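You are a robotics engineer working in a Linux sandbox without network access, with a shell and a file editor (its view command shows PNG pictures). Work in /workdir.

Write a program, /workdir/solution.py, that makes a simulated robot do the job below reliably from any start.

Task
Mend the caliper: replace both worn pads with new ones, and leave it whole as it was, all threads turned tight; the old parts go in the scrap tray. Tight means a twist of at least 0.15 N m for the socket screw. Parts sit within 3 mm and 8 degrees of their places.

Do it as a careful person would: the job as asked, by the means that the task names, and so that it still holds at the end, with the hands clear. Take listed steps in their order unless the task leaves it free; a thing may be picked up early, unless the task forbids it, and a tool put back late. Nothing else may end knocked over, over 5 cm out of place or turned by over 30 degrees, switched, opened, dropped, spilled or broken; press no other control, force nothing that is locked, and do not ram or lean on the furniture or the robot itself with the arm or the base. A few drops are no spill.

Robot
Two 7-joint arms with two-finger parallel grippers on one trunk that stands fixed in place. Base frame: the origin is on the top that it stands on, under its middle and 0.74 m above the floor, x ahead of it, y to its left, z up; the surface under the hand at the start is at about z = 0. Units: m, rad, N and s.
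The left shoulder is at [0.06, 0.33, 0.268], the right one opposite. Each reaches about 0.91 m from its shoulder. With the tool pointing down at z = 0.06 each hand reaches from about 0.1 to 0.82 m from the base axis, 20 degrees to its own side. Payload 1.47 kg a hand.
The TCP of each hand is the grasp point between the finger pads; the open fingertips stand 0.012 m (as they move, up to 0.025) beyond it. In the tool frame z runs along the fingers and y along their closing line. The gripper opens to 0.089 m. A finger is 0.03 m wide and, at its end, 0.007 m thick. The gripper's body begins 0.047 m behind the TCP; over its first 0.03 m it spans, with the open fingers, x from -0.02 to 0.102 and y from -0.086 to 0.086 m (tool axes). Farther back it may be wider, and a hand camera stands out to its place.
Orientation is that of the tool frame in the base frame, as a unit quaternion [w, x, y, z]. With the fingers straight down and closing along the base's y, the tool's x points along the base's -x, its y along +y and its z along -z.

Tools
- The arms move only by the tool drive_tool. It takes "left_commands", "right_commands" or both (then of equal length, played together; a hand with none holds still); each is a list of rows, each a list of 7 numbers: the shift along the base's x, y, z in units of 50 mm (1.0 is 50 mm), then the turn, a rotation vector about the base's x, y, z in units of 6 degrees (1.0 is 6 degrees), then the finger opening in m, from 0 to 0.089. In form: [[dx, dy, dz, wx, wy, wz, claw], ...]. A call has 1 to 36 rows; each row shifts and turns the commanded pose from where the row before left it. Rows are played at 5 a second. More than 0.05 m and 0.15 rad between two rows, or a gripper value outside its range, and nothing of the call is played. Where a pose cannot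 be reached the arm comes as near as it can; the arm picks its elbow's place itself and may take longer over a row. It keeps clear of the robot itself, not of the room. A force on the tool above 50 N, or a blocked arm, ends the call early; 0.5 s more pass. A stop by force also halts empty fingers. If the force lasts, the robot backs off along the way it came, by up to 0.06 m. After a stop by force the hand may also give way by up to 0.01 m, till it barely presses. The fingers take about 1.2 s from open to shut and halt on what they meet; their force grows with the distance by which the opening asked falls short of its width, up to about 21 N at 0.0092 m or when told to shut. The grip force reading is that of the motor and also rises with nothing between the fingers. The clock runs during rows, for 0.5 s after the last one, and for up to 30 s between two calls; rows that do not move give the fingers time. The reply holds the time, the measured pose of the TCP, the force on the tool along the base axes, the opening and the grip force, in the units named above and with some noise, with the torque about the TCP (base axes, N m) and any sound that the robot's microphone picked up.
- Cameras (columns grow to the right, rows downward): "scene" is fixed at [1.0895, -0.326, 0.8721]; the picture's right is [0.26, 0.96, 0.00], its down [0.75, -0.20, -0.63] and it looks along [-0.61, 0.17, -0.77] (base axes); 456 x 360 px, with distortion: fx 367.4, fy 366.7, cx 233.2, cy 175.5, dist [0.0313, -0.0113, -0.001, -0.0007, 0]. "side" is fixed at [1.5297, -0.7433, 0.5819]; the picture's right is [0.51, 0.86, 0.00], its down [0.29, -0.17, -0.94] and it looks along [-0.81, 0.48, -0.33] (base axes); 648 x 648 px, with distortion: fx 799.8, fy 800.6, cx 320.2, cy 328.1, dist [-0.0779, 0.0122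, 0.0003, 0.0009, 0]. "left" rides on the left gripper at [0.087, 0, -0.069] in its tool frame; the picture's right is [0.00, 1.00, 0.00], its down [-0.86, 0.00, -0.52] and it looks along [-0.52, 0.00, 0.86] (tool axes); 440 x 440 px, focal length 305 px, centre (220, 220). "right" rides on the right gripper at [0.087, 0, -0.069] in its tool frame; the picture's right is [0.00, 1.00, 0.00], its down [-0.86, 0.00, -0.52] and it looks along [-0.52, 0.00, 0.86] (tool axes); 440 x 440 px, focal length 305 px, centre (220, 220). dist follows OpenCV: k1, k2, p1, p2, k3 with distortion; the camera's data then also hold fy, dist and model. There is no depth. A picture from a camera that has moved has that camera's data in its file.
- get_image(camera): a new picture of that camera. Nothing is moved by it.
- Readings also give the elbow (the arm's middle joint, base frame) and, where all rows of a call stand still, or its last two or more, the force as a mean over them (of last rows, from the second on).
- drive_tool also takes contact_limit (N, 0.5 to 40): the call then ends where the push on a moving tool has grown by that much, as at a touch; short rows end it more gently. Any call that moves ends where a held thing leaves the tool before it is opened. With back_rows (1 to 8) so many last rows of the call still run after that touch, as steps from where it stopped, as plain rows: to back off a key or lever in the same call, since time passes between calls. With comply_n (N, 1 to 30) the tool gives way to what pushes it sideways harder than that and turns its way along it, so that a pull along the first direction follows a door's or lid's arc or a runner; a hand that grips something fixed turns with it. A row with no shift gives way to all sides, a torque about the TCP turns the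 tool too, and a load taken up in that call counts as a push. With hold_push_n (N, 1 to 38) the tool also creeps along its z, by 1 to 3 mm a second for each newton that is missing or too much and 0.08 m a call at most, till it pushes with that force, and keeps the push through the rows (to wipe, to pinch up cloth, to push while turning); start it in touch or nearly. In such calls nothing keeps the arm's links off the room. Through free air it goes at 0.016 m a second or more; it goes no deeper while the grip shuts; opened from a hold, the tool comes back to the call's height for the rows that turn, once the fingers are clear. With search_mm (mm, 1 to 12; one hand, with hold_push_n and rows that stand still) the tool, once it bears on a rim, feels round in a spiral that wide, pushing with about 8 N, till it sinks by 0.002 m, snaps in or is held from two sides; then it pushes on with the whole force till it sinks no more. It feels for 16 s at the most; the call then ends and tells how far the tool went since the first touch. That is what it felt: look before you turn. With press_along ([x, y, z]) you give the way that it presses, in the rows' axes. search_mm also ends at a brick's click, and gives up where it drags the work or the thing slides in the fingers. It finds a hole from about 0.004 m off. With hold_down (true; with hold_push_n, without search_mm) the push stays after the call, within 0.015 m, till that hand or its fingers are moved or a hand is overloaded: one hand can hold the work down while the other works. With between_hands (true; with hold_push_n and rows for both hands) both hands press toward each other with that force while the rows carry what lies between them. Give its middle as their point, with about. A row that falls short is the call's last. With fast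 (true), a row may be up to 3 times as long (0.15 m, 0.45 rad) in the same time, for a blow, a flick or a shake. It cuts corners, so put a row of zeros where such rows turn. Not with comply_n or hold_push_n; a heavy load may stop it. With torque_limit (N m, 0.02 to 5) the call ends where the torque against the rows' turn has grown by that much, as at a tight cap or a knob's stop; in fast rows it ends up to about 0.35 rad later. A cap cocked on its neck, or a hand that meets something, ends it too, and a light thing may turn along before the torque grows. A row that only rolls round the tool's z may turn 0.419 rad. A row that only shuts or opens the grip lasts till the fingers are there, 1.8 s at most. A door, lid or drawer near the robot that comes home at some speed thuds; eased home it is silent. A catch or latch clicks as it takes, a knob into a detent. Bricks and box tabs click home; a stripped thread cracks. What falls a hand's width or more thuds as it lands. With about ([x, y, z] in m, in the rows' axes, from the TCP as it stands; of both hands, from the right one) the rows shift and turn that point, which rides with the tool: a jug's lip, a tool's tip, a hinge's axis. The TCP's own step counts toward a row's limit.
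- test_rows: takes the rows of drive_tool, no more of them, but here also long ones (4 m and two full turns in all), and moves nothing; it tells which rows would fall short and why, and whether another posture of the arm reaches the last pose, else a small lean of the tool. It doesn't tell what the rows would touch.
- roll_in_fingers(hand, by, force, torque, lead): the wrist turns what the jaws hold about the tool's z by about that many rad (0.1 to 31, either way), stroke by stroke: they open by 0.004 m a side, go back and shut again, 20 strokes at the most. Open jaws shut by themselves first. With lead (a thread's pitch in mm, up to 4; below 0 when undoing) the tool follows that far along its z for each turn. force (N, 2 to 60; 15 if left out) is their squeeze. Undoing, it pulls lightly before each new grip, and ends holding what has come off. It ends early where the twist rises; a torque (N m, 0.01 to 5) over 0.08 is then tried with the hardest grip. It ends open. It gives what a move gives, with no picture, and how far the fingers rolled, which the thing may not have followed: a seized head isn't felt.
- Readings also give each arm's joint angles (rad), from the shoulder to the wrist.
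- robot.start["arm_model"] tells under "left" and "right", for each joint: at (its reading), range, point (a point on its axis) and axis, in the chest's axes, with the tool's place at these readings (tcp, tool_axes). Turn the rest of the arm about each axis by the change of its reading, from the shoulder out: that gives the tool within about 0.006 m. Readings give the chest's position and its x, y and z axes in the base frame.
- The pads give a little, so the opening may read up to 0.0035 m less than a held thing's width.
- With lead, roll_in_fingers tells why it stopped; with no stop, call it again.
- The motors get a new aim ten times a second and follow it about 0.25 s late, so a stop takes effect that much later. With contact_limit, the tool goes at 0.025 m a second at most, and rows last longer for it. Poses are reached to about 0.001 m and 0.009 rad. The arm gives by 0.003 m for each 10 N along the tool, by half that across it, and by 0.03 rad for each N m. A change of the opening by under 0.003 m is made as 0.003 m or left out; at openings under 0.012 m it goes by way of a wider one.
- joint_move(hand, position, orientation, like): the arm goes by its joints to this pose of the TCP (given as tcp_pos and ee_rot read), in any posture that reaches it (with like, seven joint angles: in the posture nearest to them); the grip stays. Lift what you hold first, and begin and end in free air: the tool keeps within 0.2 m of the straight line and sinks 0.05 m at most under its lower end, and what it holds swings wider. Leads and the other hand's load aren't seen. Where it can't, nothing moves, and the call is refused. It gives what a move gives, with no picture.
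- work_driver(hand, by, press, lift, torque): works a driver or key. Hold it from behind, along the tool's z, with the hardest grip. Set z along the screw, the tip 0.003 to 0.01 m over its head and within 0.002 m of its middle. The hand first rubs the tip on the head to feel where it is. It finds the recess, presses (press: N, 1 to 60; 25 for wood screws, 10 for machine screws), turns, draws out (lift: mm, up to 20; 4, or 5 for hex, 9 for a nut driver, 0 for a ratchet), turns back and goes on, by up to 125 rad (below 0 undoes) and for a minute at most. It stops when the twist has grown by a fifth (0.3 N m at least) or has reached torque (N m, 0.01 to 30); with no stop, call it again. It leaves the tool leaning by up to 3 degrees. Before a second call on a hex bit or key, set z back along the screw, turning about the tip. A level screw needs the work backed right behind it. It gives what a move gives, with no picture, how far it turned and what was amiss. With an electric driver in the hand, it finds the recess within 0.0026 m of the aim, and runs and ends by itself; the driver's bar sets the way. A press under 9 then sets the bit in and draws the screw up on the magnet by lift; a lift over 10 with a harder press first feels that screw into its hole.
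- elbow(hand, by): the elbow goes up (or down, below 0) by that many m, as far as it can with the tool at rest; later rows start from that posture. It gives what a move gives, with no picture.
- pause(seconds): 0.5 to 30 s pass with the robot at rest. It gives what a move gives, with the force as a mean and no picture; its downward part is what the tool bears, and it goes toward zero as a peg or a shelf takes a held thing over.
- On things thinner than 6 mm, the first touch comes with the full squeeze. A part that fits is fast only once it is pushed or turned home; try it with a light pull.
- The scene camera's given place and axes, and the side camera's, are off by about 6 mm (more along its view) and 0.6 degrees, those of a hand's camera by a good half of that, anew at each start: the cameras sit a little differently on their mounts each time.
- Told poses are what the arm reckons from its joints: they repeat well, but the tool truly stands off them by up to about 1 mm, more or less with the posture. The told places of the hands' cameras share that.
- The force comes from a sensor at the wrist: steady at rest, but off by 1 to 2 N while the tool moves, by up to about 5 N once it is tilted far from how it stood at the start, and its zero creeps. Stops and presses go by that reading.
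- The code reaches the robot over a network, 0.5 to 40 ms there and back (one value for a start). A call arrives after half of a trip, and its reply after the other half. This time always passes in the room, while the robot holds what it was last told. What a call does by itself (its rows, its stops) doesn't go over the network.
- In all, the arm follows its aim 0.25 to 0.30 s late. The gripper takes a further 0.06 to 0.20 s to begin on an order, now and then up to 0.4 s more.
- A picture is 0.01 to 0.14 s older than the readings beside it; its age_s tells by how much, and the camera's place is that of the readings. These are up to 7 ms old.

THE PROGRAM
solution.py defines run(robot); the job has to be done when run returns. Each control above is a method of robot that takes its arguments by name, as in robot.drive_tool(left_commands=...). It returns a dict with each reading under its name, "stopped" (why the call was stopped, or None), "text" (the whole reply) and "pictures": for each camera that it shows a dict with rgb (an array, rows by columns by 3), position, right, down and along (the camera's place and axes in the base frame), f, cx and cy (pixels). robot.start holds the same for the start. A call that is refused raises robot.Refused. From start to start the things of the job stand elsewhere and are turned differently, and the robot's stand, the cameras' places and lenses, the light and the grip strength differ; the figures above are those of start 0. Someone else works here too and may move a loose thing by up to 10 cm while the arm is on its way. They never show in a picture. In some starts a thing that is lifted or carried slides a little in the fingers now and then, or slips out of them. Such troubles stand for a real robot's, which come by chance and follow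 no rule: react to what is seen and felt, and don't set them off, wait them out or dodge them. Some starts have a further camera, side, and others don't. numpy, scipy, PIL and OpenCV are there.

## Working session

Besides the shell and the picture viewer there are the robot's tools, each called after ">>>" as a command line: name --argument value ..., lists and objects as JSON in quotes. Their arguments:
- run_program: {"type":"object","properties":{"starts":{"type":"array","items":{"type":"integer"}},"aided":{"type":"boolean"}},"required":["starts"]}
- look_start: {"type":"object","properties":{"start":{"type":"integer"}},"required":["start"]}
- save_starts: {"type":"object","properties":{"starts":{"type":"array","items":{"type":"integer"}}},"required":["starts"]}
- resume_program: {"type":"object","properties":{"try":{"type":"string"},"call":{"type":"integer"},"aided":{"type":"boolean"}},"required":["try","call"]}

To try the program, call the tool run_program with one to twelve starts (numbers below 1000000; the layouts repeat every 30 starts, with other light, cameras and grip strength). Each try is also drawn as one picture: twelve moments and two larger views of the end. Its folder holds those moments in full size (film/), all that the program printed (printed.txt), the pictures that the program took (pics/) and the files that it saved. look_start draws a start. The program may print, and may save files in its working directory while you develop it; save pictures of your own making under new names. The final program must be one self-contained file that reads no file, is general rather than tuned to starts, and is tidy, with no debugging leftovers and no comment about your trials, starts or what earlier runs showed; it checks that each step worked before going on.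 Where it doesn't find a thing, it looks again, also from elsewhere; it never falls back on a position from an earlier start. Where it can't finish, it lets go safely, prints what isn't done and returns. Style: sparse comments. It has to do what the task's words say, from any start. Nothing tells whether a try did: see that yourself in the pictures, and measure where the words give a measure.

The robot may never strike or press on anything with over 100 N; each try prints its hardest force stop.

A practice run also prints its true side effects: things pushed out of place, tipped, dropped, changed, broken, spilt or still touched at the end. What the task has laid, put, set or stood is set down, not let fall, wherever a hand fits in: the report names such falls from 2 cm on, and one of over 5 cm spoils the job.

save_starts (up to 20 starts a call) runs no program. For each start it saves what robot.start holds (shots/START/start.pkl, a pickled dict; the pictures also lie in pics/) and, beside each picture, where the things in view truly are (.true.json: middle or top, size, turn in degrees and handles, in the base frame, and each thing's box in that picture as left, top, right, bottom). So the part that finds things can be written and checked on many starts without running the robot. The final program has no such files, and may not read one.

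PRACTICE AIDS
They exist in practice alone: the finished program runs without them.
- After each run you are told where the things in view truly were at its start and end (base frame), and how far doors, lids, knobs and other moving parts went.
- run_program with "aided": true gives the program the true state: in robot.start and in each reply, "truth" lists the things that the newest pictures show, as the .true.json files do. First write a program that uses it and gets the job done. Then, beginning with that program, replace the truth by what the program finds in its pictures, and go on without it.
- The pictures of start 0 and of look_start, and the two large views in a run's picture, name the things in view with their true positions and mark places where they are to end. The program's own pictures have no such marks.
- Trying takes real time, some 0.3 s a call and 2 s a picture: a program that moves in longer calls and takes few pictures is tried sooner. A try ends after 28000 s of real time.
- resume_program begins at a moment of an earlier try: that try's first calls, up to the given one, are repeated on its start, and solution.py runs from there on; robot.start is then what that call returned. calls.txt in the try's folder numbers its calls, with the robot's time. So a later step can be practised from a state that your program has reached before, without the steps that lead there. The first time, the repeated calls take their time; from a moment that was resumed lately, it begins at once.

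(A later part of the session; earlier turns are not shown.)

View /workdir/v/mock.png

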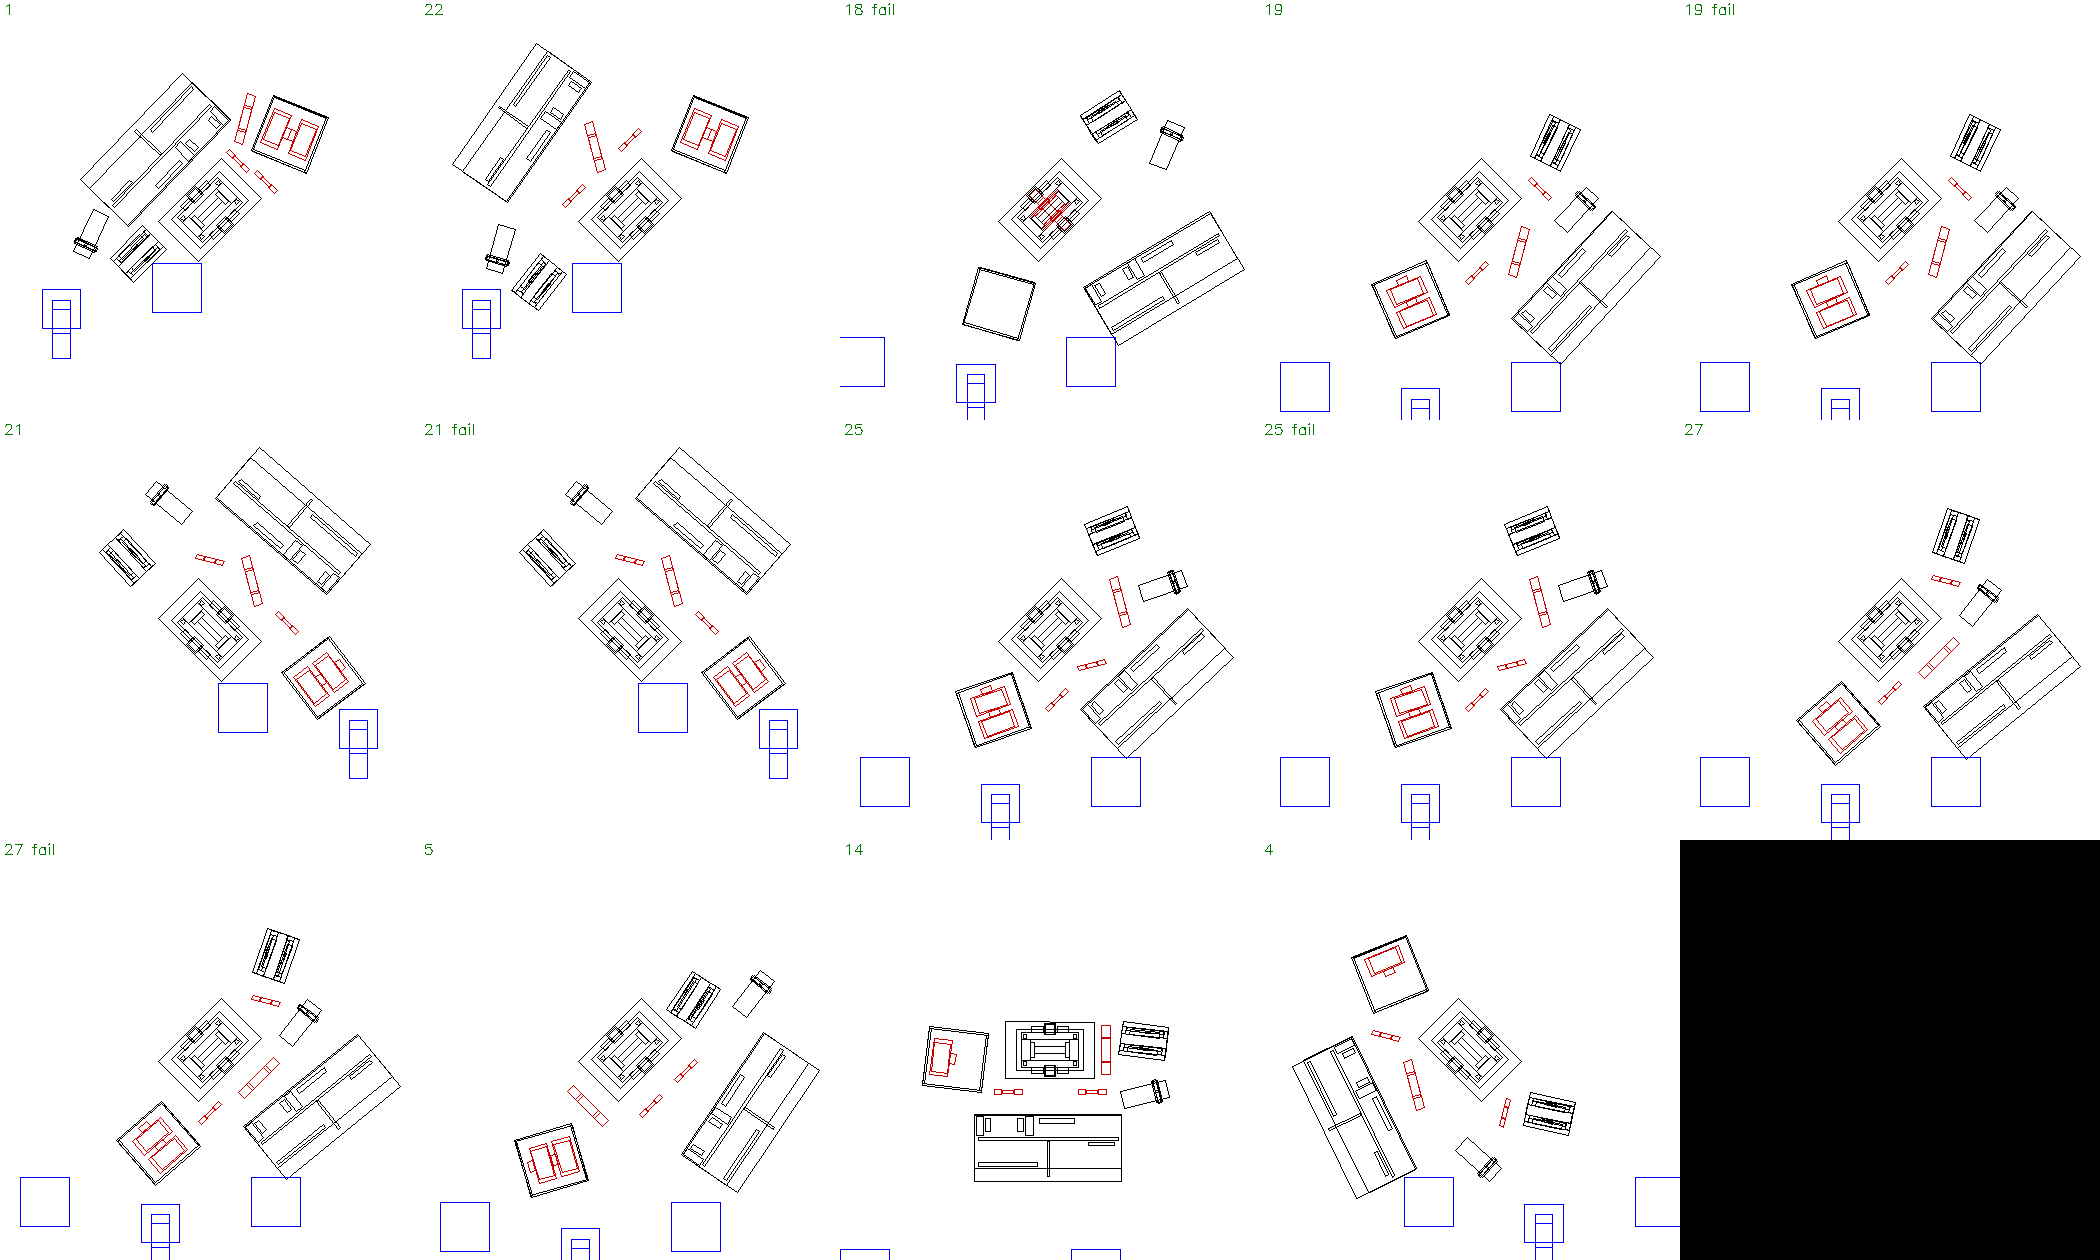

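```bash
cd /workdir && ls && wc -l src/*.py && cat src/10_head.py src/20_shapes.py
```

```text
P0.pkl
base0.py
base1.py
build.py
dev.py
devtail.py
e1.py
e2.py
e3.py
e4.py
g1.py
g2.py
g3.py
g4.py
g5.py
g6.py
geo.py
lib.py
mock.py
mont.py
pics
runs
shots
solution.py
src
start0
summ.py
t1.py
t2.py
t3.py
t4.py
t5.py
t6.py
t7.py
t8.py
t9.py
v
  106 src/10_head.py
  150 src/20_shapes.py
  212 src/30_vision.py
  168 src/40_arm.py
  227 src/50_bench.py
  216 src/60_handling.py
  176 src/70_screws.py
  104 src/80_job.py
 1359 total
"""Replaces both brake pads of a caliper: screws, bar, springs and pads out, then all back in."""
import copy
import itertools
from collections import namedtuple
from functools import partial

import cv2
import numpy as np
from scipy.optimize import least_squares
from scipy.spatial.transform import Rotation

X, Y, Z = np.eye(3)
MM = 0.001
rad = np.radians
norm = np.linalg.norm


# ---------------------------------------------------------------- poses

def turn(vector):
    return cv2.Rodrigues(np.asarray(vector, float))[0]


def turn_of(R):
    return Rotation.from_matrix(R[:3, :3]).as_rotvec()


def pose(p=(0, 0, 0), R=None):
    T = np.eye(4)
    T[:3, 3] = p
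    if R is not None:
        T[:3, :3] = R
    return T


def spin(vector):
    return pose(R=turn(vector))


def flat(x, y, yaw, z=0.0):
    return pose((x, y, z), turn(Z * yaw))


def inv(T):
    return pose(-T[:3, :3].T @ T[:3, 3], T[:3, :3].T)


def at(T, points):
    return np.asarray(points, float) @ T[:3, :3].T + T[:3, 3]


def yaw_of(T):
    return np.arctan2(T[1, 0], T[0, 0])


def wrap(angle):
    return (angle + np.pi) % (2 * np.pi) - np.pi


def nudged(T, twist):
    """T shifted by twist[:3] and turned by twist[3:] about its own origin, in the outer axes."""
    return pose(T[:3, 3] + twist[:3], turn(twist[3:]) @ T[:3, :3])


def gap_between(A, B):
    return np.r_[B[:3, 3] - A[:3, 3], turn_of(B[:3, :3] @ A[:3, :3].T)]


DOWN = np.diag([-1.0, 1.0, -1.0, 1.0])


def box(x0, x1, y0, y1, z0, z1):
    """A box from its bounds in mm, as (pose of its middle, half sizes)."""
    lo, hi = np.array([x0, y0, z0]) * MM, np.array([x1, y1, z1]) * MM
    return pose((lo + hi) / 2), np.abs(hi - lo) / 2


def placed(T, boxes):
    return [(T @ B, half) for B, half in boxes]


def grown(boxes, margin):
    return [(B, half + margin) for B, half in boxes]


def clearance(balls, boxes):
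    """The least gap between any of the balls (x, y, z, radius) and any of the boxes."""
    least = 1.0
    for B, half in boxes:
        d = np.abs((balls[:, :3] - B[:3, 3]) @ B[:3, :3]) - half
        least = min(least, (norm(np.maximum(d, 0), axis=1) + np.minimum(d.max(1), 0) - balls[:, 3]).min())
    return least


def hidden(eye, points, boxes, slack=0.6 * MM):
    """Which points lie behind one of the boxes, seen from eye."""
    out = np.zeros(len(points), bool)
    for B, half in boxes:
        o = (eye - B[:3, 3]) @ B[:3, :3]
        d = (points - eye) @ B[:3, :3] + 1e-12
        h = np.maximum(half - slack, 0.1 * MM)
        a, b = (-h - o) / d, (h - o) / d
        near, far = np.minimum(a, b).max(1), np.maximum(a, b).min(1)
        out |= (near < far) & (near < 1) & (far > 0)
    return out


# ---------------------------------------------------------------- shapes (mm)

def line(a, b, count):
    """Points on a straight edge, each with the edge's direction."""
    a, b = np.array(a, float), np.array(b, float)
    along = (b - a) / norm(b - a)
    return np.c_[np.linspace(a + 1.2 * along, b - 1.2 * along, count), np.tile(along, (count, 1))]


def outline(corners, counts):
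    return np.vstack([line(a, b, n) for a, b, n in zip(corners, corners[1:], counts) if n])


def frame(x, y, z, nx, ny):
    return outline([(-x, -y, z), (x, -y, z), (x, y, z), (-x, y, z), (-x, -y, z)], (nx, ny, nx, ny))


def ring(x, y, z, radius, count=16):
    c, s = np.cos(np.arange(count) * 2 * np.pi / count), np.sin(np.arange(count) * 2 * np.pi / count)
    return np.c_[x + radius * c, y + radius * s, z + 0 * c, -s, c, 0 * c]


def mirrored(axes, *edges):
    edges = np.vstack(edges)
    for axis in axes:
        edges = np.vstack([edges, edges * np.tile(1 - 2 * np.eye(3)['xy'.index(axis)], 2)])
    return edges


def twinned(axes, *blocks):
    blocks = list(blocks)
    for k in (2 * 'xy'.index(axis) for axis in axes):
        blocks += [b[:k] + (-b[k + 1], -b[k]) + b[k + 2:] for b in blocks if b[k] != -b[k + 1]]
    return blocks


# bounds of hue (degrees), saturation and brightness against the bench's
TINTS = {
    'red': ((-8, 10), (0.42, 2), (0.15, 9)),
    'orange': ((13, 26), (0.55, 2), (0.5, 9)),
    'yellow': ((38, 56), (0.45, 2), (0.6, 9)),
    'wood': ((25, 37), (0.3, 0.65), (0.3, 9)),
    'brown': ((11, 25), (0.42, 0.75), (0.15, 1.05)),
    'blue': ((212, 240), (0.35, 2), (0.12, 9)),
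    'slate': ((195, 235), (0.08, 0.4), (0.15, 0.8)),
    'black': ((-99, 399), (-1, 0.3), (-1, 0.62)),
    'white': ((-99, 399), (-1, 0.14), (1.1, 9)),
}
TINT = {name: k for k, name in enumerate(TINTS)}


class Shape:
    """Boxes for clearance and hiding, sharp edges for fitting and coloured dots for searching."""

    def __init__(self, blocks, edges, pitch=8.0):
        self.boxes = [box(*b[:6]) for b in blocks]
        self.edges = np.vstack(edges) * [MM, MM, MM, 1, 1, 1]
        dots = [np.zeros((0, 4))]
        for b in (b for b in blocks if len(b) > 6):
            lo, hi = np.array(b[0:6:2], float), np.array(b[1:6:2], float)
            counts = np.maximum(np.round((hi - lo) / pitch), 1).astype(int)
            grid = [l + (h - l) * (np.arange(n) + 0.5) / n for l, h, n in zip(lo, hi, counts)]
            for axis, bound in itertools.product(range(3), (lo, hi)):
                face = grid[:axis] + [[bound[axis]]] + grid[axis + 1:]
                dots.append(list(itertools.product(*face, [TINT[b[6]]])))
        dots = np.vstack(dots)
        self.dots, self.tints = dots[:, :3] * MM, dots[:, 3].astype(int)

    def joined(self, other, T):
        """This shape with another one standing at T in it."""
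        both = copy.copy(self)
        both.boxes = self.boxes + placed(T, other.boxes)
        moved = np.c_[at(T, other.edges[:, :3]), other.edges[:, 3:] @ T[:3, :3].T]
        both.edges = np.vstack([self.edges, moved])
        both.dots, both.tints = np.vstack([self.dots, at(T, other.dots)]), np.r_[self.tints, other.tints]
        return both


def pad_shape(tint, lining):
    """Origin under the middle of the back plate; the lining faces +y."""
    plate = outline([(0, 2.5, 68), (15, 2.5, 68), (15, 2.5, 52), (52, 2.5, 52), (52, 2.5, 0), (0, 2.5, 0)],
                    (5, 4, 10, 12, 10))
    return Shape(
        [(-52, 52, -2.5, 2.5, 0, 52, tint), (-15, 15, -2.5, 2.5, 52, 68, tint), (-42, 42, 2.5, lining, 3, 49)],
        [mirrored('xy', plate),
         mirrored('x', outline([(1, lining, 49), (42.2, lining, 49), (42.2, lining, 3)], (8, 6)))], 5.0)


# x runs along the pads and y along the bar; the origin is on the bench
CALIPER = Shape(
    twinned('xy', (-127, 127, -80, 80, 0, 6, 'slate'), (-96, 96, -58, 58, 6, 36, 'slate'),
            (-81, 81, 30, 49, 30, 84.5, 'red'), (55, 81, -30, 30, 30, 84.5, 'red'),
            (20, 52, 49, 68, 42, 74, 'red'), (-17, 17, 45, 76, 45, 108.8, 'red'),
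            (14, 17, 45, 76, 108.8, 114.6), (-17, 17, 73, 76, 108.8, 114.6),
            (43.2, 54.6, -20.3, 20.3, 40, 85.3), (-43, 43, -9, 9, 30, 72), (66, 76, 33, 43, 84, 100)),
    [mirrored('x', outline([(43.2, -20.3, 85.3), (54.6, -20.3, 85.3), (54.6, 20.3, 85.3), (43.2, 20.3, 85.3),
                            (43.2, -20.3, 85.3)], (5, 14, 5, 14)), line((81.7, -36, 84.1), (81.7, 36, 84.1), 16)),
     mirrored('xy', line((20, 49.5, 84.1), (68, 49.5, 84.1), 10), line((17, 46, 114.6), (17, 74, 114.6), 10)),
     mirrored('y', line((-50, 29.7, 85.1), (50, 29.7, 85.1), 20), line((-13, 76, 114.6), (13, 76, 114.6), 10),
              ring(0, 58, 108.8, 4.7))], 14.0)
BAR = Shape(
    twinned('y', (-12, 12, -71, 71, 0, 11.3, 'black'), (-12, 12, -32, 32, 11.3, 19.5, 'black'),
            (-12, 12, 32, 37, 11.3, 15.4)),
    [mirrored('xy', outline([(0, 32.1, 19.5), (12, 32.1, 19.5), (12, 0, 19.5)], (4, 10)),
              outline([(0, 42, 11.3), (12, 42, 11.3), (12, 71, 11.3), (0, 71, 11.3)], (4, 8, 4)),
              outline([(12, 0, 0), (12, 71, 0), (0, 71, 0)], (12, 4)))])
SCREW = Shape([(-4.6, 4.6, -4.6, 4.6, 0, 8), (-3, 3, -3, 3, -20, 0)], [ring(0, 0, 8, 6.4, 20)])
SPRING = Shape(
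    twinned('x', (-17.6, 17.6, -5.2, 5.2, 16.4, 18), (16, 17.6, -5.2, 5.2, 0, 18), (17.6, 40, -6.6, 6.6, -0.4, 1.2)),
    [frame(17.6, 5.25, 18, 10, 4),
     mirrored('xy', outline([(17.6, 5.25, 18), (17.6, 5.25, 1.2), (17.6, 6.6, 1.2), (40.1, 6.6, 1.2), (40.1, 0, 1.2)],
                            (5, 0, 7, 3)))])
WORN_PAD, NEW_PAD = pad_shape('brown', 7.5), pad_shape('blue', 13.8)
# origin at the tip; the handle lies along x
KEY = Shape(
    [(-34.5, 34.5, -5, 5, 79, 90), (-31, 31, -8.8, 8.8, 79, 90, 'yellow'), (-31, 31, -5, 5, 75, 95, 'yellow'),
     (-2.6, 2.6, -2.6, 2.6, 0, 75)],
    [frame(31.3, 5.05, 95, 18, 6),
     mirrored('y', line((-31, 9, 90.4), (31, 9, 90.4), 16), line((-31, 9, 78.7), (31, 9, 78.7), 10),
              line((0, 3.25, 1), (0, 3.25, 60), 14)),
     mirrored('x', line((35, -5, 90.4), (35, 5, 90.4), 6), line((35, -5, 78.7), (35, 5, 78.7), 6),
              line((3, -2.3, 0), (3, 2.3, 0), 6))], 6.0)
HOLDER = Shape(
    [(-65.8, 65.8, -24.9, 24.9, 0, 35.8, 'wood')],
    [frame(65.9, 25, 35.8, 20, 10), frame(65.9, 25, 0, 12, 6),
     ring(-35, 0, 35.8, 5.1, 12), ring(11.4, 0, 35.8, 5.4, 12), ring(47.2, 0, 35.8, 5.4, 12)], 12.0)
RACK = Shape(
    twinned('xy', (-66, 66, 34.7, 48, 0, 25.8, 'wood'), (-66, 66, -14.7, 14.7, 0, 25.8, 'wood'),
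            (54.3, 66, 14.7, 34.7, 0, 25.8, 'wood'), (-66, 66, -48, 48, 0, 5.8)),
    [frame(66.1, 48.1, 25.8, 20, 16), frame(66.1, 48.1, 0, 12, 10),
     mirrored('y', frame(54.3, 10, 25.8, 14, 5) + [0, 24.7, 0, 0, 0, 0])], 12.0)
TRAY = Shape(
    twinned('xy', (-85, 85, -85, 85, 0, 4, 'orange'), (-85, 85, 80, 85, 4, 30, 'orange'),
            (80, 85, -80, 80, 4, 30, 'orange')),
    [frame(85, 85, 30, 20, 20), frame(85, 85, 0, 12, 12)], 22.0)
BOARD = Shape(
    [(-210, 210, 0, 4, 0, 302), (-190, -115, 0, 0, 158, 178, 'red'), (-75, 25, 0, 0, 25, 52, 'red'),
     (72, 88, 0, 0, 25, 95, 'red'), (165, 180, 0, 0, 25, 95, 'red'), (30, 200, 0, 0, 275, 295, 'white'),
     (-200, 200, 0, 0, 132, 148, 'white'), (42, 66, 0, 0, 10, 120, 'white'), (186, 206, 0, 0, 10, 120, 'white')],
    [outline([(-210, 0, 0), (210, 0, 0), (210, 0, 302), (-210, 0, 302), (-210, 0, 0)], (30, 24, 30, 24))], 14.0)
LEAFLET = Shape([(-210, 210, -92, 96, 0, 2), (-3, 3, -20, 80, 0, 120)], [np.zeros((0, 6))]).joined(
    BOARD, pose((0, -0.096, 0.003), turn(X * -0.524)))

BAR_SEAT = pose((0, 0, 0.109))
SCREWS_IN_BAR = [pose((0, s * 0.058, 0.011)) for s in (-1, 1)]
SPRING_SEATS = [pose((0, s * 0.0241, 0.09)) for s in (-1, 1)]
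PAD_SEATS = [flat(0, -0.0243, 0, 0.038), flat(0, 0.0243, np.pi, 0.038)]
PADS_IN_RACK = [pose((0, s * 0.0247 - 0.00625, 0.0058), turn(X * -0.075)) for s in (-1, 1)]
KEY_IN_HOLDER = flat(-0.035, 0, np.pi / 2, 0.006)
```

```bash
cd /workdir && cat src/30_vision.py src/40_arm.py
```

```text
# ---------------------------------------------------------------- pictures

def camera_pose(picture):
    u, _, vt = np.linalg.svd(np.c_[picture['right'], picture['down'], picture['along']])
    return pose(picture['position'], u @ vt)


class View:
    """One picture with its camera's pose and the boxes of the hand that may hide things in it."""

    def __init__(self, picture, mount=np.eye(4), blinds=()):
        self.rgb = np.asarray(picture['rgb'])[..., :3]
        self.told = camera_pose(picture)
        self.camera = self.told @ mount
        self.focal = np.array([picture['f'], picture.get('fy', picture['f'])])
        self.centre = np.array([picture['cx'], picture['cy']]) - 0.5
        self.dist = np.asarray(picture.get('dist', np.zeros(5)))
        self.size = np.array(self.rgb.shape[1::-1])
        self.blinds = list(blinds)
        self.tone = cv2.GaussianBlur(np.sqrt(self.rgb.astype(np.float32) / 255 + 0.02), (0, 0), 0.7)
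        self.cache = {}

    def pixels(self, q):
        """Pixels of points given in the camera's frame."""
        p = np.clip(q[..., :2] / np.maximum(q[..., 2:], 1e-3), -1.5, 1.5)
        if self.dist.any():
            r2 = (p ** 2).sum(-1, keepdims=True)
            p = p * (1 + self.dist[0] * r2 + self.dist[1] * r2 ** 2)
        return p * self.focal + self.centre

    def project(self, points):
        return self.pixels(at(inv(self.camera), points))

    def inside(self, uv, rim=3):
        return ((uv > rim) & (uv < self.size - 1 - rim)).all(-1)

    def read(self, maps, uv, layer):
        """Values of the layers at pixels, and which of the pixels are in the picture."""
        u, v = (np.clip(uv[..., k] + 0.5, 0, self.size[k] - 1).astype(int) for k in (0, 1))
        return maps[layer, v, u], self.inside(uv, 1)

    def tint_maps(self):
        if 'tints' not in self.cache:
            rgb = cv2.GaussianBlur(self.rgb.astype(np.float32), (0, 0), 0.8) + 2
            plain = (rgb.max(2) < 1.35 * rgb.min(2)) & (rgb.mean(2) > 60)
            rgb = rgb / np.median(rgb[plain] if plain.any() else rgb.reshape(-1, 3), axis=0)
            hsv = cv2.cvtColor(rgb.astype(np.float32), cv2.COLOR_RGB2HSV)
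            hsv[..., 0] = (hsv[..., 0] + 60) % 360 - 60
            self.cache['tints'] = np.array([
                np.clip(np.minimum(hsv - lo, hi - hsv) / [6, 0.1, 0.15] + 0.5, 0, 1).prod(2)
                for lo, hi in (np.transpose(bounds) for bounds in TINTS.values())], np.float32)
        return self.cache['tints']

    def edge_maps(self, reach):
        """For eight directions, how near each pixel is to an edge that runs across it."""
        if reach not in self.cache:
            gx, gy = (cv2.Sobel(self.tone, -1, *d, scale=1 / 8) for d in ((1, 0), (0, 1)))
            xx, xy, yy = (gx * gx).sum(2), (gx * gy).sum(2), (gy * gy).sum(2)
            strength, angle = np.sqrt(xx + yy), 0.5 * np.arctan2(2 * xy, xx - yy)
            v, u = np.indices(strength.shape, np.float32)
            sides = [cv2.remap(strength, u + s * np.cos(angle), v + s * np.sin(angle), cv2.INTER_LINEAR)
                     for s in (-1, 1)]
            crest = (strength >= np.maximum(*sides)) & (strength > 0.014)
            maps = []
            for k in range(8):
                ours = crest & (np.abs(np.cos(angle - k * np.pi / 8)) > np.cos(0.3))
                distance = cv2.distanceTransform((~ours).astype(np.uint8), cv2.DIST_L2, 3)
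                maps.append(np.exp(-0.5 * (np.minimum(distance, 50) / reach) ** 2))
            self.cache[reach] = np.array(maps)
        return self.cache[reach]

    def edges_of(self, shape, T, others):
        """The shape's edge points that show, with their pixels and the normals there."""
        points = at(T, shape.edges[:, :3])
        shows = ~hidden(self.camera[:3, 3], points, placed(T, shape.boxes) + others + self.blinds)
        uv = self.project(points[shows])
        along = self.project(points[shows] + shape.edges[shows, 3:] @ T[:3, :3].T * MM) - uv
        normals = along[:, ::-1] * [-1, 1] / (norm(along, axis=1, keepdims=True) + 1e-9)
        return points[shows], uv, normals

    def edge_offsets(self, uv, normals, radius):
        """How far along each normal the likeliest edge lies, and a weight for it."""
        steps = np.arange(-radius - 1, radius + 1.01, 0.25)
        probe = (uv[:, None] + normals[:, None] * steps[:, None]).astype(np.float32)
        tone = cv2.remap(self.tone, probe[..., 0], probe[..., 1], cv2.INTER_CUBIC)
        rise, steps = norm(tone[:, 4:] - tone[:, :-4], axis=2), steps[3:-3]
        before, mid, after = rise[:, :-2], rise[:, 1:-1], rise[:, 2:]
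        merit = (mid >= before) * (mid > after) * np.minimum(mid, 0.12) * np.exp(-0.85 * (steps / radius) ** 2)
        best = np.arange(len(uv)), merit.argmax(1)
        fine = 0.125 * (before - after)[best] / np.minimum((before - 2 * mid + after)[best], -1e-9)
        found = (merit[best] > 0) & (mid[best] > 0.015) & self.inside(uv)
        return steps[best[1]] + np.clip(fine, -0.25, 0.25), found * np.minimum(mid[best] / 0.06, 1)


def grid(a, b, span, step):
    """Shifts on a square lattice in the plane of the directions a and b."""
    ticks = np.arange(-round(span / step), round(span / step) + 1) * step
    return (ticks[:, None, None] * a + ticks[:, None] * b).reshape(-1, 3)


def thinned(count, most):
    return np.linspace(0, count - 1, min(count, most)).astype(int)


def scan(shape, poses, shifts, views, others=(), blur=2 * MM):
    """The best of the poses, each tried with each shift, by edges and colours; with its score from 0 to 1."""
    best = -1, poses[0]
    for T in poses:
        total, count = np.zeros((2, 2, len(shifts)))
        for view in views:
            to_camera = inv(view.camera)
            moves = (shifts @ to_camera[:3, :3].T)[:, None]
            points, _, normals = view.edges_of(shape, T, list(others))
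            layers = np.round(np.arctan2(normals[:, 1], normals[:, 0]) / (np.pi / 8)).astype(int) % 8
            reach = np.clip(np.round(blur * view.focal[0] / norm(poses[0][:3, 3] - view.camera[:3, 3])), 1, 8)
            dots = at(T, shape.dots)
            shows = ~hidden(view.camera[:3, 3], dots, placed(T, shape.boxes) + list(others) + view.blinds)
            for k, (maps, points, layers) in enumerate([(view.edge_maps(reach), points, layers),
                                                        (view.tint_maps(), dots[shows], shape.tints[shows])]):
                some = thinned(len(points), 120)
                values, inside = view.read(maps, view.pixels(at(to_camera, points[some]) + moves), layers[some])
                total[k] += (values * inside).sum(1)
                count[k] += inside.sum(1)
        scores = (total / (count + 12))[:2 if len(shape.dots) else 1].mean(0)
        if scores.max() > best[0]:
            best = scores.max(), pose(T[:3, 3] + shifts[scores.argmax()], T[:3, :3])
    return best


def refine(shape, T, views, spread, others=(), axes=None, radii=(4, 3, 2.5, 2, 1.5, 1.5)):
    """Fits the edges. The pose may move by about spread (3 shifts, 3 turns) in the frame axes.

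    Gives the pose and the share of the edge points that lie on an edge."""
    axes = T if axes is None else axes
    start, twist, share = T, np.zeros(6), 0.0
    for radius in radii:
        A, b, hits = [np.diag(1 / np.asarray(spread))], [-twist / spread], []
        for view in views:
            points, uv, normals = view.edges_of(shape, T, list(others))
            if not view.inside(uv).any():
                continue
            offsets, weights = view.edge_offsets(uv, normals, radius)
            hits += list(((np.abs(offsets) < 0.9) & (weights > 0.3))[view.inside(uv)])
            ways = [np.tile(w, (len(uv), 1)) for w in axes[:3, :3].T]
            ways += [np.cross(w, points - axes[:3, 3]) for w in ways]
            slopes = np.array([((view.project(points + w * 1e-5) - uv) * normals).sum(1) / 1e-5 for w in ways]).T
            weights = np.sqrt(weights / (1 + (offsets / (0.35 * radius)) ** 2)) / 0.7
            A.append(slopes * weights[:, None])
            b.append(offsets * weights)
        twist = twist + np.linalg.lstsq(np.vstack(A), np.concatenate(b), rcond=None)[0]
        T = axes @ nudged(np.eye(4), twist) @ inv(axes) @ start
        share = sum(hits) / (len(hits) + 5)
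    return T, share


def spread_of(x, y, z, rx, ry, rz):
    """A spread from mm and degrees."""
    return np.r_[np.array([x, y, z]) * MM, rad([rx, ry, rz])]


STANDING = spread_of(5, 5, 0.4, 0.15, 0.15, 4)


def yawed(T, angles):
    return [nudged(T, np.r_[0, 0, 0, 0, 0, a]) for a in rad(angles)]


def search(shape, poses, views, span, others=()):
    """Finds a thing that stands on the bench within span of one of the poses."""
    _, T = scan(shape, poses, grid(X, Y, span, 6 * MM), views, others, 4 * MM)
    return scan(shape, yawed(T, np.arange(-8, 9, 2)), grid(X, Y, 7.5 * MM, 1.5 * MM), views, others, 1.2 * MM)


def likely_spots(views, tint, height, width, count):
    """The places on the bench where most of a colour shows at that height."""
    x, y = np.meshgrid(np.arange(-0.1, 1.05, 0.01), np.arange(-0.95, 0.95, 0.01))
    total, seen = np.zeros(x.shape), np.full(x.shape, 0.5)
    for view in views:
        values, inside = view.read(view.tint_maps(), view.project(np.dstack([x, y, 0 * x + height])), TINT[tint])
        total, seen = total + values * inside, seen + inside
    heat, spots = cv2.GaussianBlur(total / seen, (0, 0), width / 0.03), []
    for _ in range(count):
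        k = heat.argmax()
        spots.append((x.flat[k], y.flat[k]))
        heat[np.hypot(x - x.flat[k], y - y.flat[k]) < max(0.6 * width, 0.05)] = -1
    return spots


def mount_from(shape, T, views):
    """The hand camera's true pose against its told one, and the pose of the shape, from several views."""
    points = shape.edges[::4, :3]
    targets = []
    for view in views:
        _, own = search(shape, yawed(T, (-10, 0, 10)), [view], 24 * MM)
        own, share = refine(shape, own, [view], spread_of(4, 4, 6, 1, 1, 2), axes=own @ pose(Z * 0.1),
                            radii=(5, 4, 3, 3, 2, 2, 1.5, 1.5))
        if share > 0.5:
            targets.append((view, view.project(at(own, points))))
    if len(targets) < 3:
        return None
    spread = np.r_[spread_of(4, 4, 5, 0.6, 0.6, 0.6), spread_of(30, 30, 0.3, 0.05, 0.05, 20)]

    def misses(x):
        mount, stand = nudged(np.eye(4), (x * spread)[:6]), nudged(T, (x * spread)[6:])
        return np.concatenate([x] + [0.2 * (view.pixels(at(inv(view.told @ mount) @ stand, points)) - uv).ravel()
                                     for view, uv in targets])

    x = least_squares(misses, np.zeros(12), loss='soft_l1').x
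    if np.sqrt(np.mean(misses(x)[12:] ** 2)) / 0.2 > 1.2:
        return None
    return nudged(np.eye(4), (x * spread)[:6]), nudged(T, (x * spread)[6:])

# ---------------------------------------------------------------- the arm

class Trouble(Exception):
    """A step did not work."""


OPEN = 0.089
ROBOT = [box(-55, 55, -55, 55, 0, 150), box(-70, 25, -25, 25, 150, 500), box(-140, 0, -25, 25, 500, 1000),
         box(-10, 130, 260, 400, 0, 330), box(-10, 130, -400, -260, 0, 330)]


def tip_at(opening):
    """How far the fingertips stand beyond the TCP."""
    return np.interp(opening, (0.025, 0.04, 0.06, 0.075, 0.089), (0.0253, 0.0243, 0.0214, 0.0177, 0.0125))


def hand_balls(opening):
    """Balls that fill the fingers, the gripper's body and the camera, in the tool frame."""
    side, tip = opening / 2 / MM, tip_at(opening) / MM
    finger = [(x, side + 3.3, tip - up, 3.2) for x in (-11.7, -6, 0, 6, 11.7) for up in (3.2, 8, 13)]
    finger += [(x, side + 6, tip - up, 6) for x in (-9, 0, 9) for up in (21, 29, 37)]
    finger += [(x, side + y, tip - up, r) for x in (-6, 6) for y, up, r in ((10, 46, 10), (17, 54, 10), (24, 62, 11))]
    finger += [(0, side / 2 + 32, -60, 20), (0, 25, -85, 32)]
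    body = [(0, 0, -125, 52), (0, 0, -175, 47), (83, 0, -82, 30), (60, 0, -110, 28)]
    return np.array(finger + [(x, -y, z, r) for x, y, z, r in finger] + body) * MM


def finger_boxes(opening):
    side, tip = opening / 2 / MM, tip_at(opening) / MM
    blocks = twinned('y', (-17, 17, side - 1.5, side + 9, tip - 45, tip + 1.5),
                     (-17, 17, side, side + 14, tip - 45, tip - 13), (-18, 18, side - 6, side + 40, -80, tip - 37))
    return [box(*b) for b in blocks]


def balls_at(T, balls):
    return np.c_[at(T, balls[:, :3]), balls[:, 3]]


class Arm:
    """One arm: its readings, its kinematics and its moves."""

    def __init__(self, robot, side):
        self.robot, self.side = robot, side
        model = robot.start['arm_model'][side]
        chest = pose(robot.start['chest position'], np.transpose(robot.start['chest axes']))
        self.zero, self.limits = np.array(model['at']), np.array(model['range'])
        self.points, self.axes = at(chest, model['point']), np.array(model['axis']) @ chest[:3, :3].T
        self.axes /= norm(self.axes, axis=1, keepdims=True)
        self.shoulder = self.points[1]
        self.mount = np.eye(4)
        self.note(robot.start)
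        self.home, self.aim, self.claw = self.pose, self.pose, OPEN

    def note(self, reply):
        def reading(name):
            return np.array(reply[f'{self.side}_{name}'], float)

        self.pose = pose(reading('tcp_pos'), Rotation.from_quat(np.roll(reading('ee_rot'), -1)).as_matrix())
        self.joints, self.opening = reading('joint angles'), float(reading('opening'))
        self.force = reading('mean force' if f'{self.side}_mean force' in reply else 'wrist_force')
        self.moment = reading('moment')
        self.stopped = reply['stopped']
        return reply

    def chain(self, joints):
        """The tool's pose and each joint's point and axis at these angles."""
        T, points, axes = np.eye(4), [], []
        for point, axis, angle in zip(self.points, self.axes, joints - self.zero):
            points.append(T[:3, :3] @ point + T[:3, 3])
            axes.append(T[:3, :3] @ axis)
            R = turn(axis * angle)
            T = T @ pose(point - R @ point, R)
        return T @ self.home, np.array(points), np.array(axes)

    def posture(self, T, seed=None, roll=2.7):
        """Joint angles for the pose T with the elbow up and room to every limit, or None."""
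        wrist = at(T, -0.247 * Z) - self.shoulder
        if norm(wrist) > 0.73:
            return None
        if seed is None:
            heading = np.arctan2(wrist[1], wrist[0]) * self.axes[0, 2]
            for bend in (0.8, -0.9):
                seed = np.array([heading, 2 * norm(wrist) - 0.8, 0, 3.4 - 2.8 * norm(wrist), 0, bend, 0])
                own, _, axes = self.chain(seed)
                seed[6] = yaw_of(inv(own) @ T) * (axes[6] @ own[:3, 2])
                joints = self.posture(T, seed, roll)
                if joints is not None:
                    break
            return joints
        joints = np.array(seed, float)
        for _ in range(30):
            own, points, axes = self.chain(joints)
            miss = gap_between(own, T) * [1, 1, 1, 0.3, 0.3, 0.3]
            J = np.vstack([np.cross(axes, own[:3, 3] - points).T, 0.3 * axes.T, 0.01 * np.eye(7)[2]])
            step = np.linalg.solve(J.T @ J + 1e-5 * np.eye(7), J.T @ np.r_[miss, -0.01 * joints[2]])
            joints += step / max(1, norm(step) / 0.5)
            if norm(step) < 0.005:
                break
        joints[6] = wrap(joints[6])
        lo, hi = self.limits.T + [[0.06], [-0.06]]
        good = norm(miss) < 0.002 and (joints > lo).all() and (joints < hi).all()
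        return joints if good and abs(joints[6]) < roll and joints[3] > 0.7 else None

    def link_balls(self, joints):
        tool, points, axes = self.chain(joints)
        wrist, flange = points[4], at(tool, -0.247 * Z)
        root = wrist - axes[4] * (axes[4] @ (wrist - points[3]))
        chain = [(self.shoulder, points[2], 0.068), (points[2], points[3], 0.078), (points[3], root, 0.07),
                 (root, wrist, 0.058), (wrist, flange, 0.066)]
        return tool, np.array([np.r_[a + (b - a) * k, r] for a, b, r in chain for k in (0.2, 0.4, 0.6, 0.8, 1)])

    def jump(self, T, joints):
        """Goes by the joints to the pose T in the given posture."""
        quaternion = np.roll(Rotation.from_matrix(T[:3, :3]).as_quat(), 1)
        try:
            self.note(self.robot.joint_move(hand=self.side, position=T[:3, 3].tolist(),
                                            orientation=quaternion.tolist(), like=list(map(float, joints))))
            self.aim = self.pose if self.stopped else T
        except self.robot.Refused:
            way = [self.aim] + [self.chain(between)[0] for between in np.linspace(self.joints, joints, 12)[1:-1]] + [T]
            self.play([step for A, B in zip(way, way[1:]) for step in self.leg(A, B)])

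    def play(self, steps, **options):
        """Plays steps, each a pose and an opening. True if nothing stopped them."""
        for first in range(0, len(steps), 36):
            rows = []
            for T, claw in steps[first:first + 36]:
                rows.append((gap_between(self.aim, T) / np.repeat([0.05, rad(6)], 3)).tolist() + [float(claw)])
                self.aim, self.claw = T, claw
            self.note(self.robot.drive_tool(**{f'{self.side}_commands': rows}, **options))
            if self.stopped:
                self.aim = self.pose
                return False
        return True

    def leg(self, A, B, step=0.035, claw=None):
        """Steps on the straight way from A to B."""
        gap = gap_between(A, B)
        count = int(np.ceil(max(norm(gap[:3]) / step, norm(gap[3:]) / 0.14, 1e-6) - 1e-9))
        return [(nudged(A, gap * k / count), self.claw if claw is None else claw) for k in range(1, count + 1)]

    def roll(self, A, angle, step=0.4):
        """Steps that turn A about the upright through its TCP."""
        count = int(np.ceil(abs(angle) / step))
        return [(nudged(A, np.r_[0, 0, 0, 0, 0, angle * k / count]), self.claw) for k in range(1, count + 1)]

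    def move(self, T, step=0.035, claw=None, **options):
        return self.play(self.leg(self.aim, T, step, claw), **options)

    def grip(self, claw):
        return self.play([(self.aim, claw)] * 2)

    def rest(self):
        return self.play([(self.aim, self.claw)] * 3)

    def settle(self, T, point, within=0.35 * MM):
        """Trims the aim until a point that rides with the tool is where T puts it. Gives the trim."""
        for _ in range(4):
            miss = at(T, point) - at(self.pose, point)
            if norm(miss[:2]) < within or norm(miss) > 0.006:
                break
            self.play([(nudged(self.aim, np.r_[miss, 0, 0, 0]), self.claw)] * 2)
        return self.aim[:3, 3] - T[:3, 3]

    def view(self):
        picture = self.robot.get_image(camera=self.side)['pictures'][self.side]
        return View(picture, self.mount, placed(self.pose, finger_boxes(self.opening)))
```

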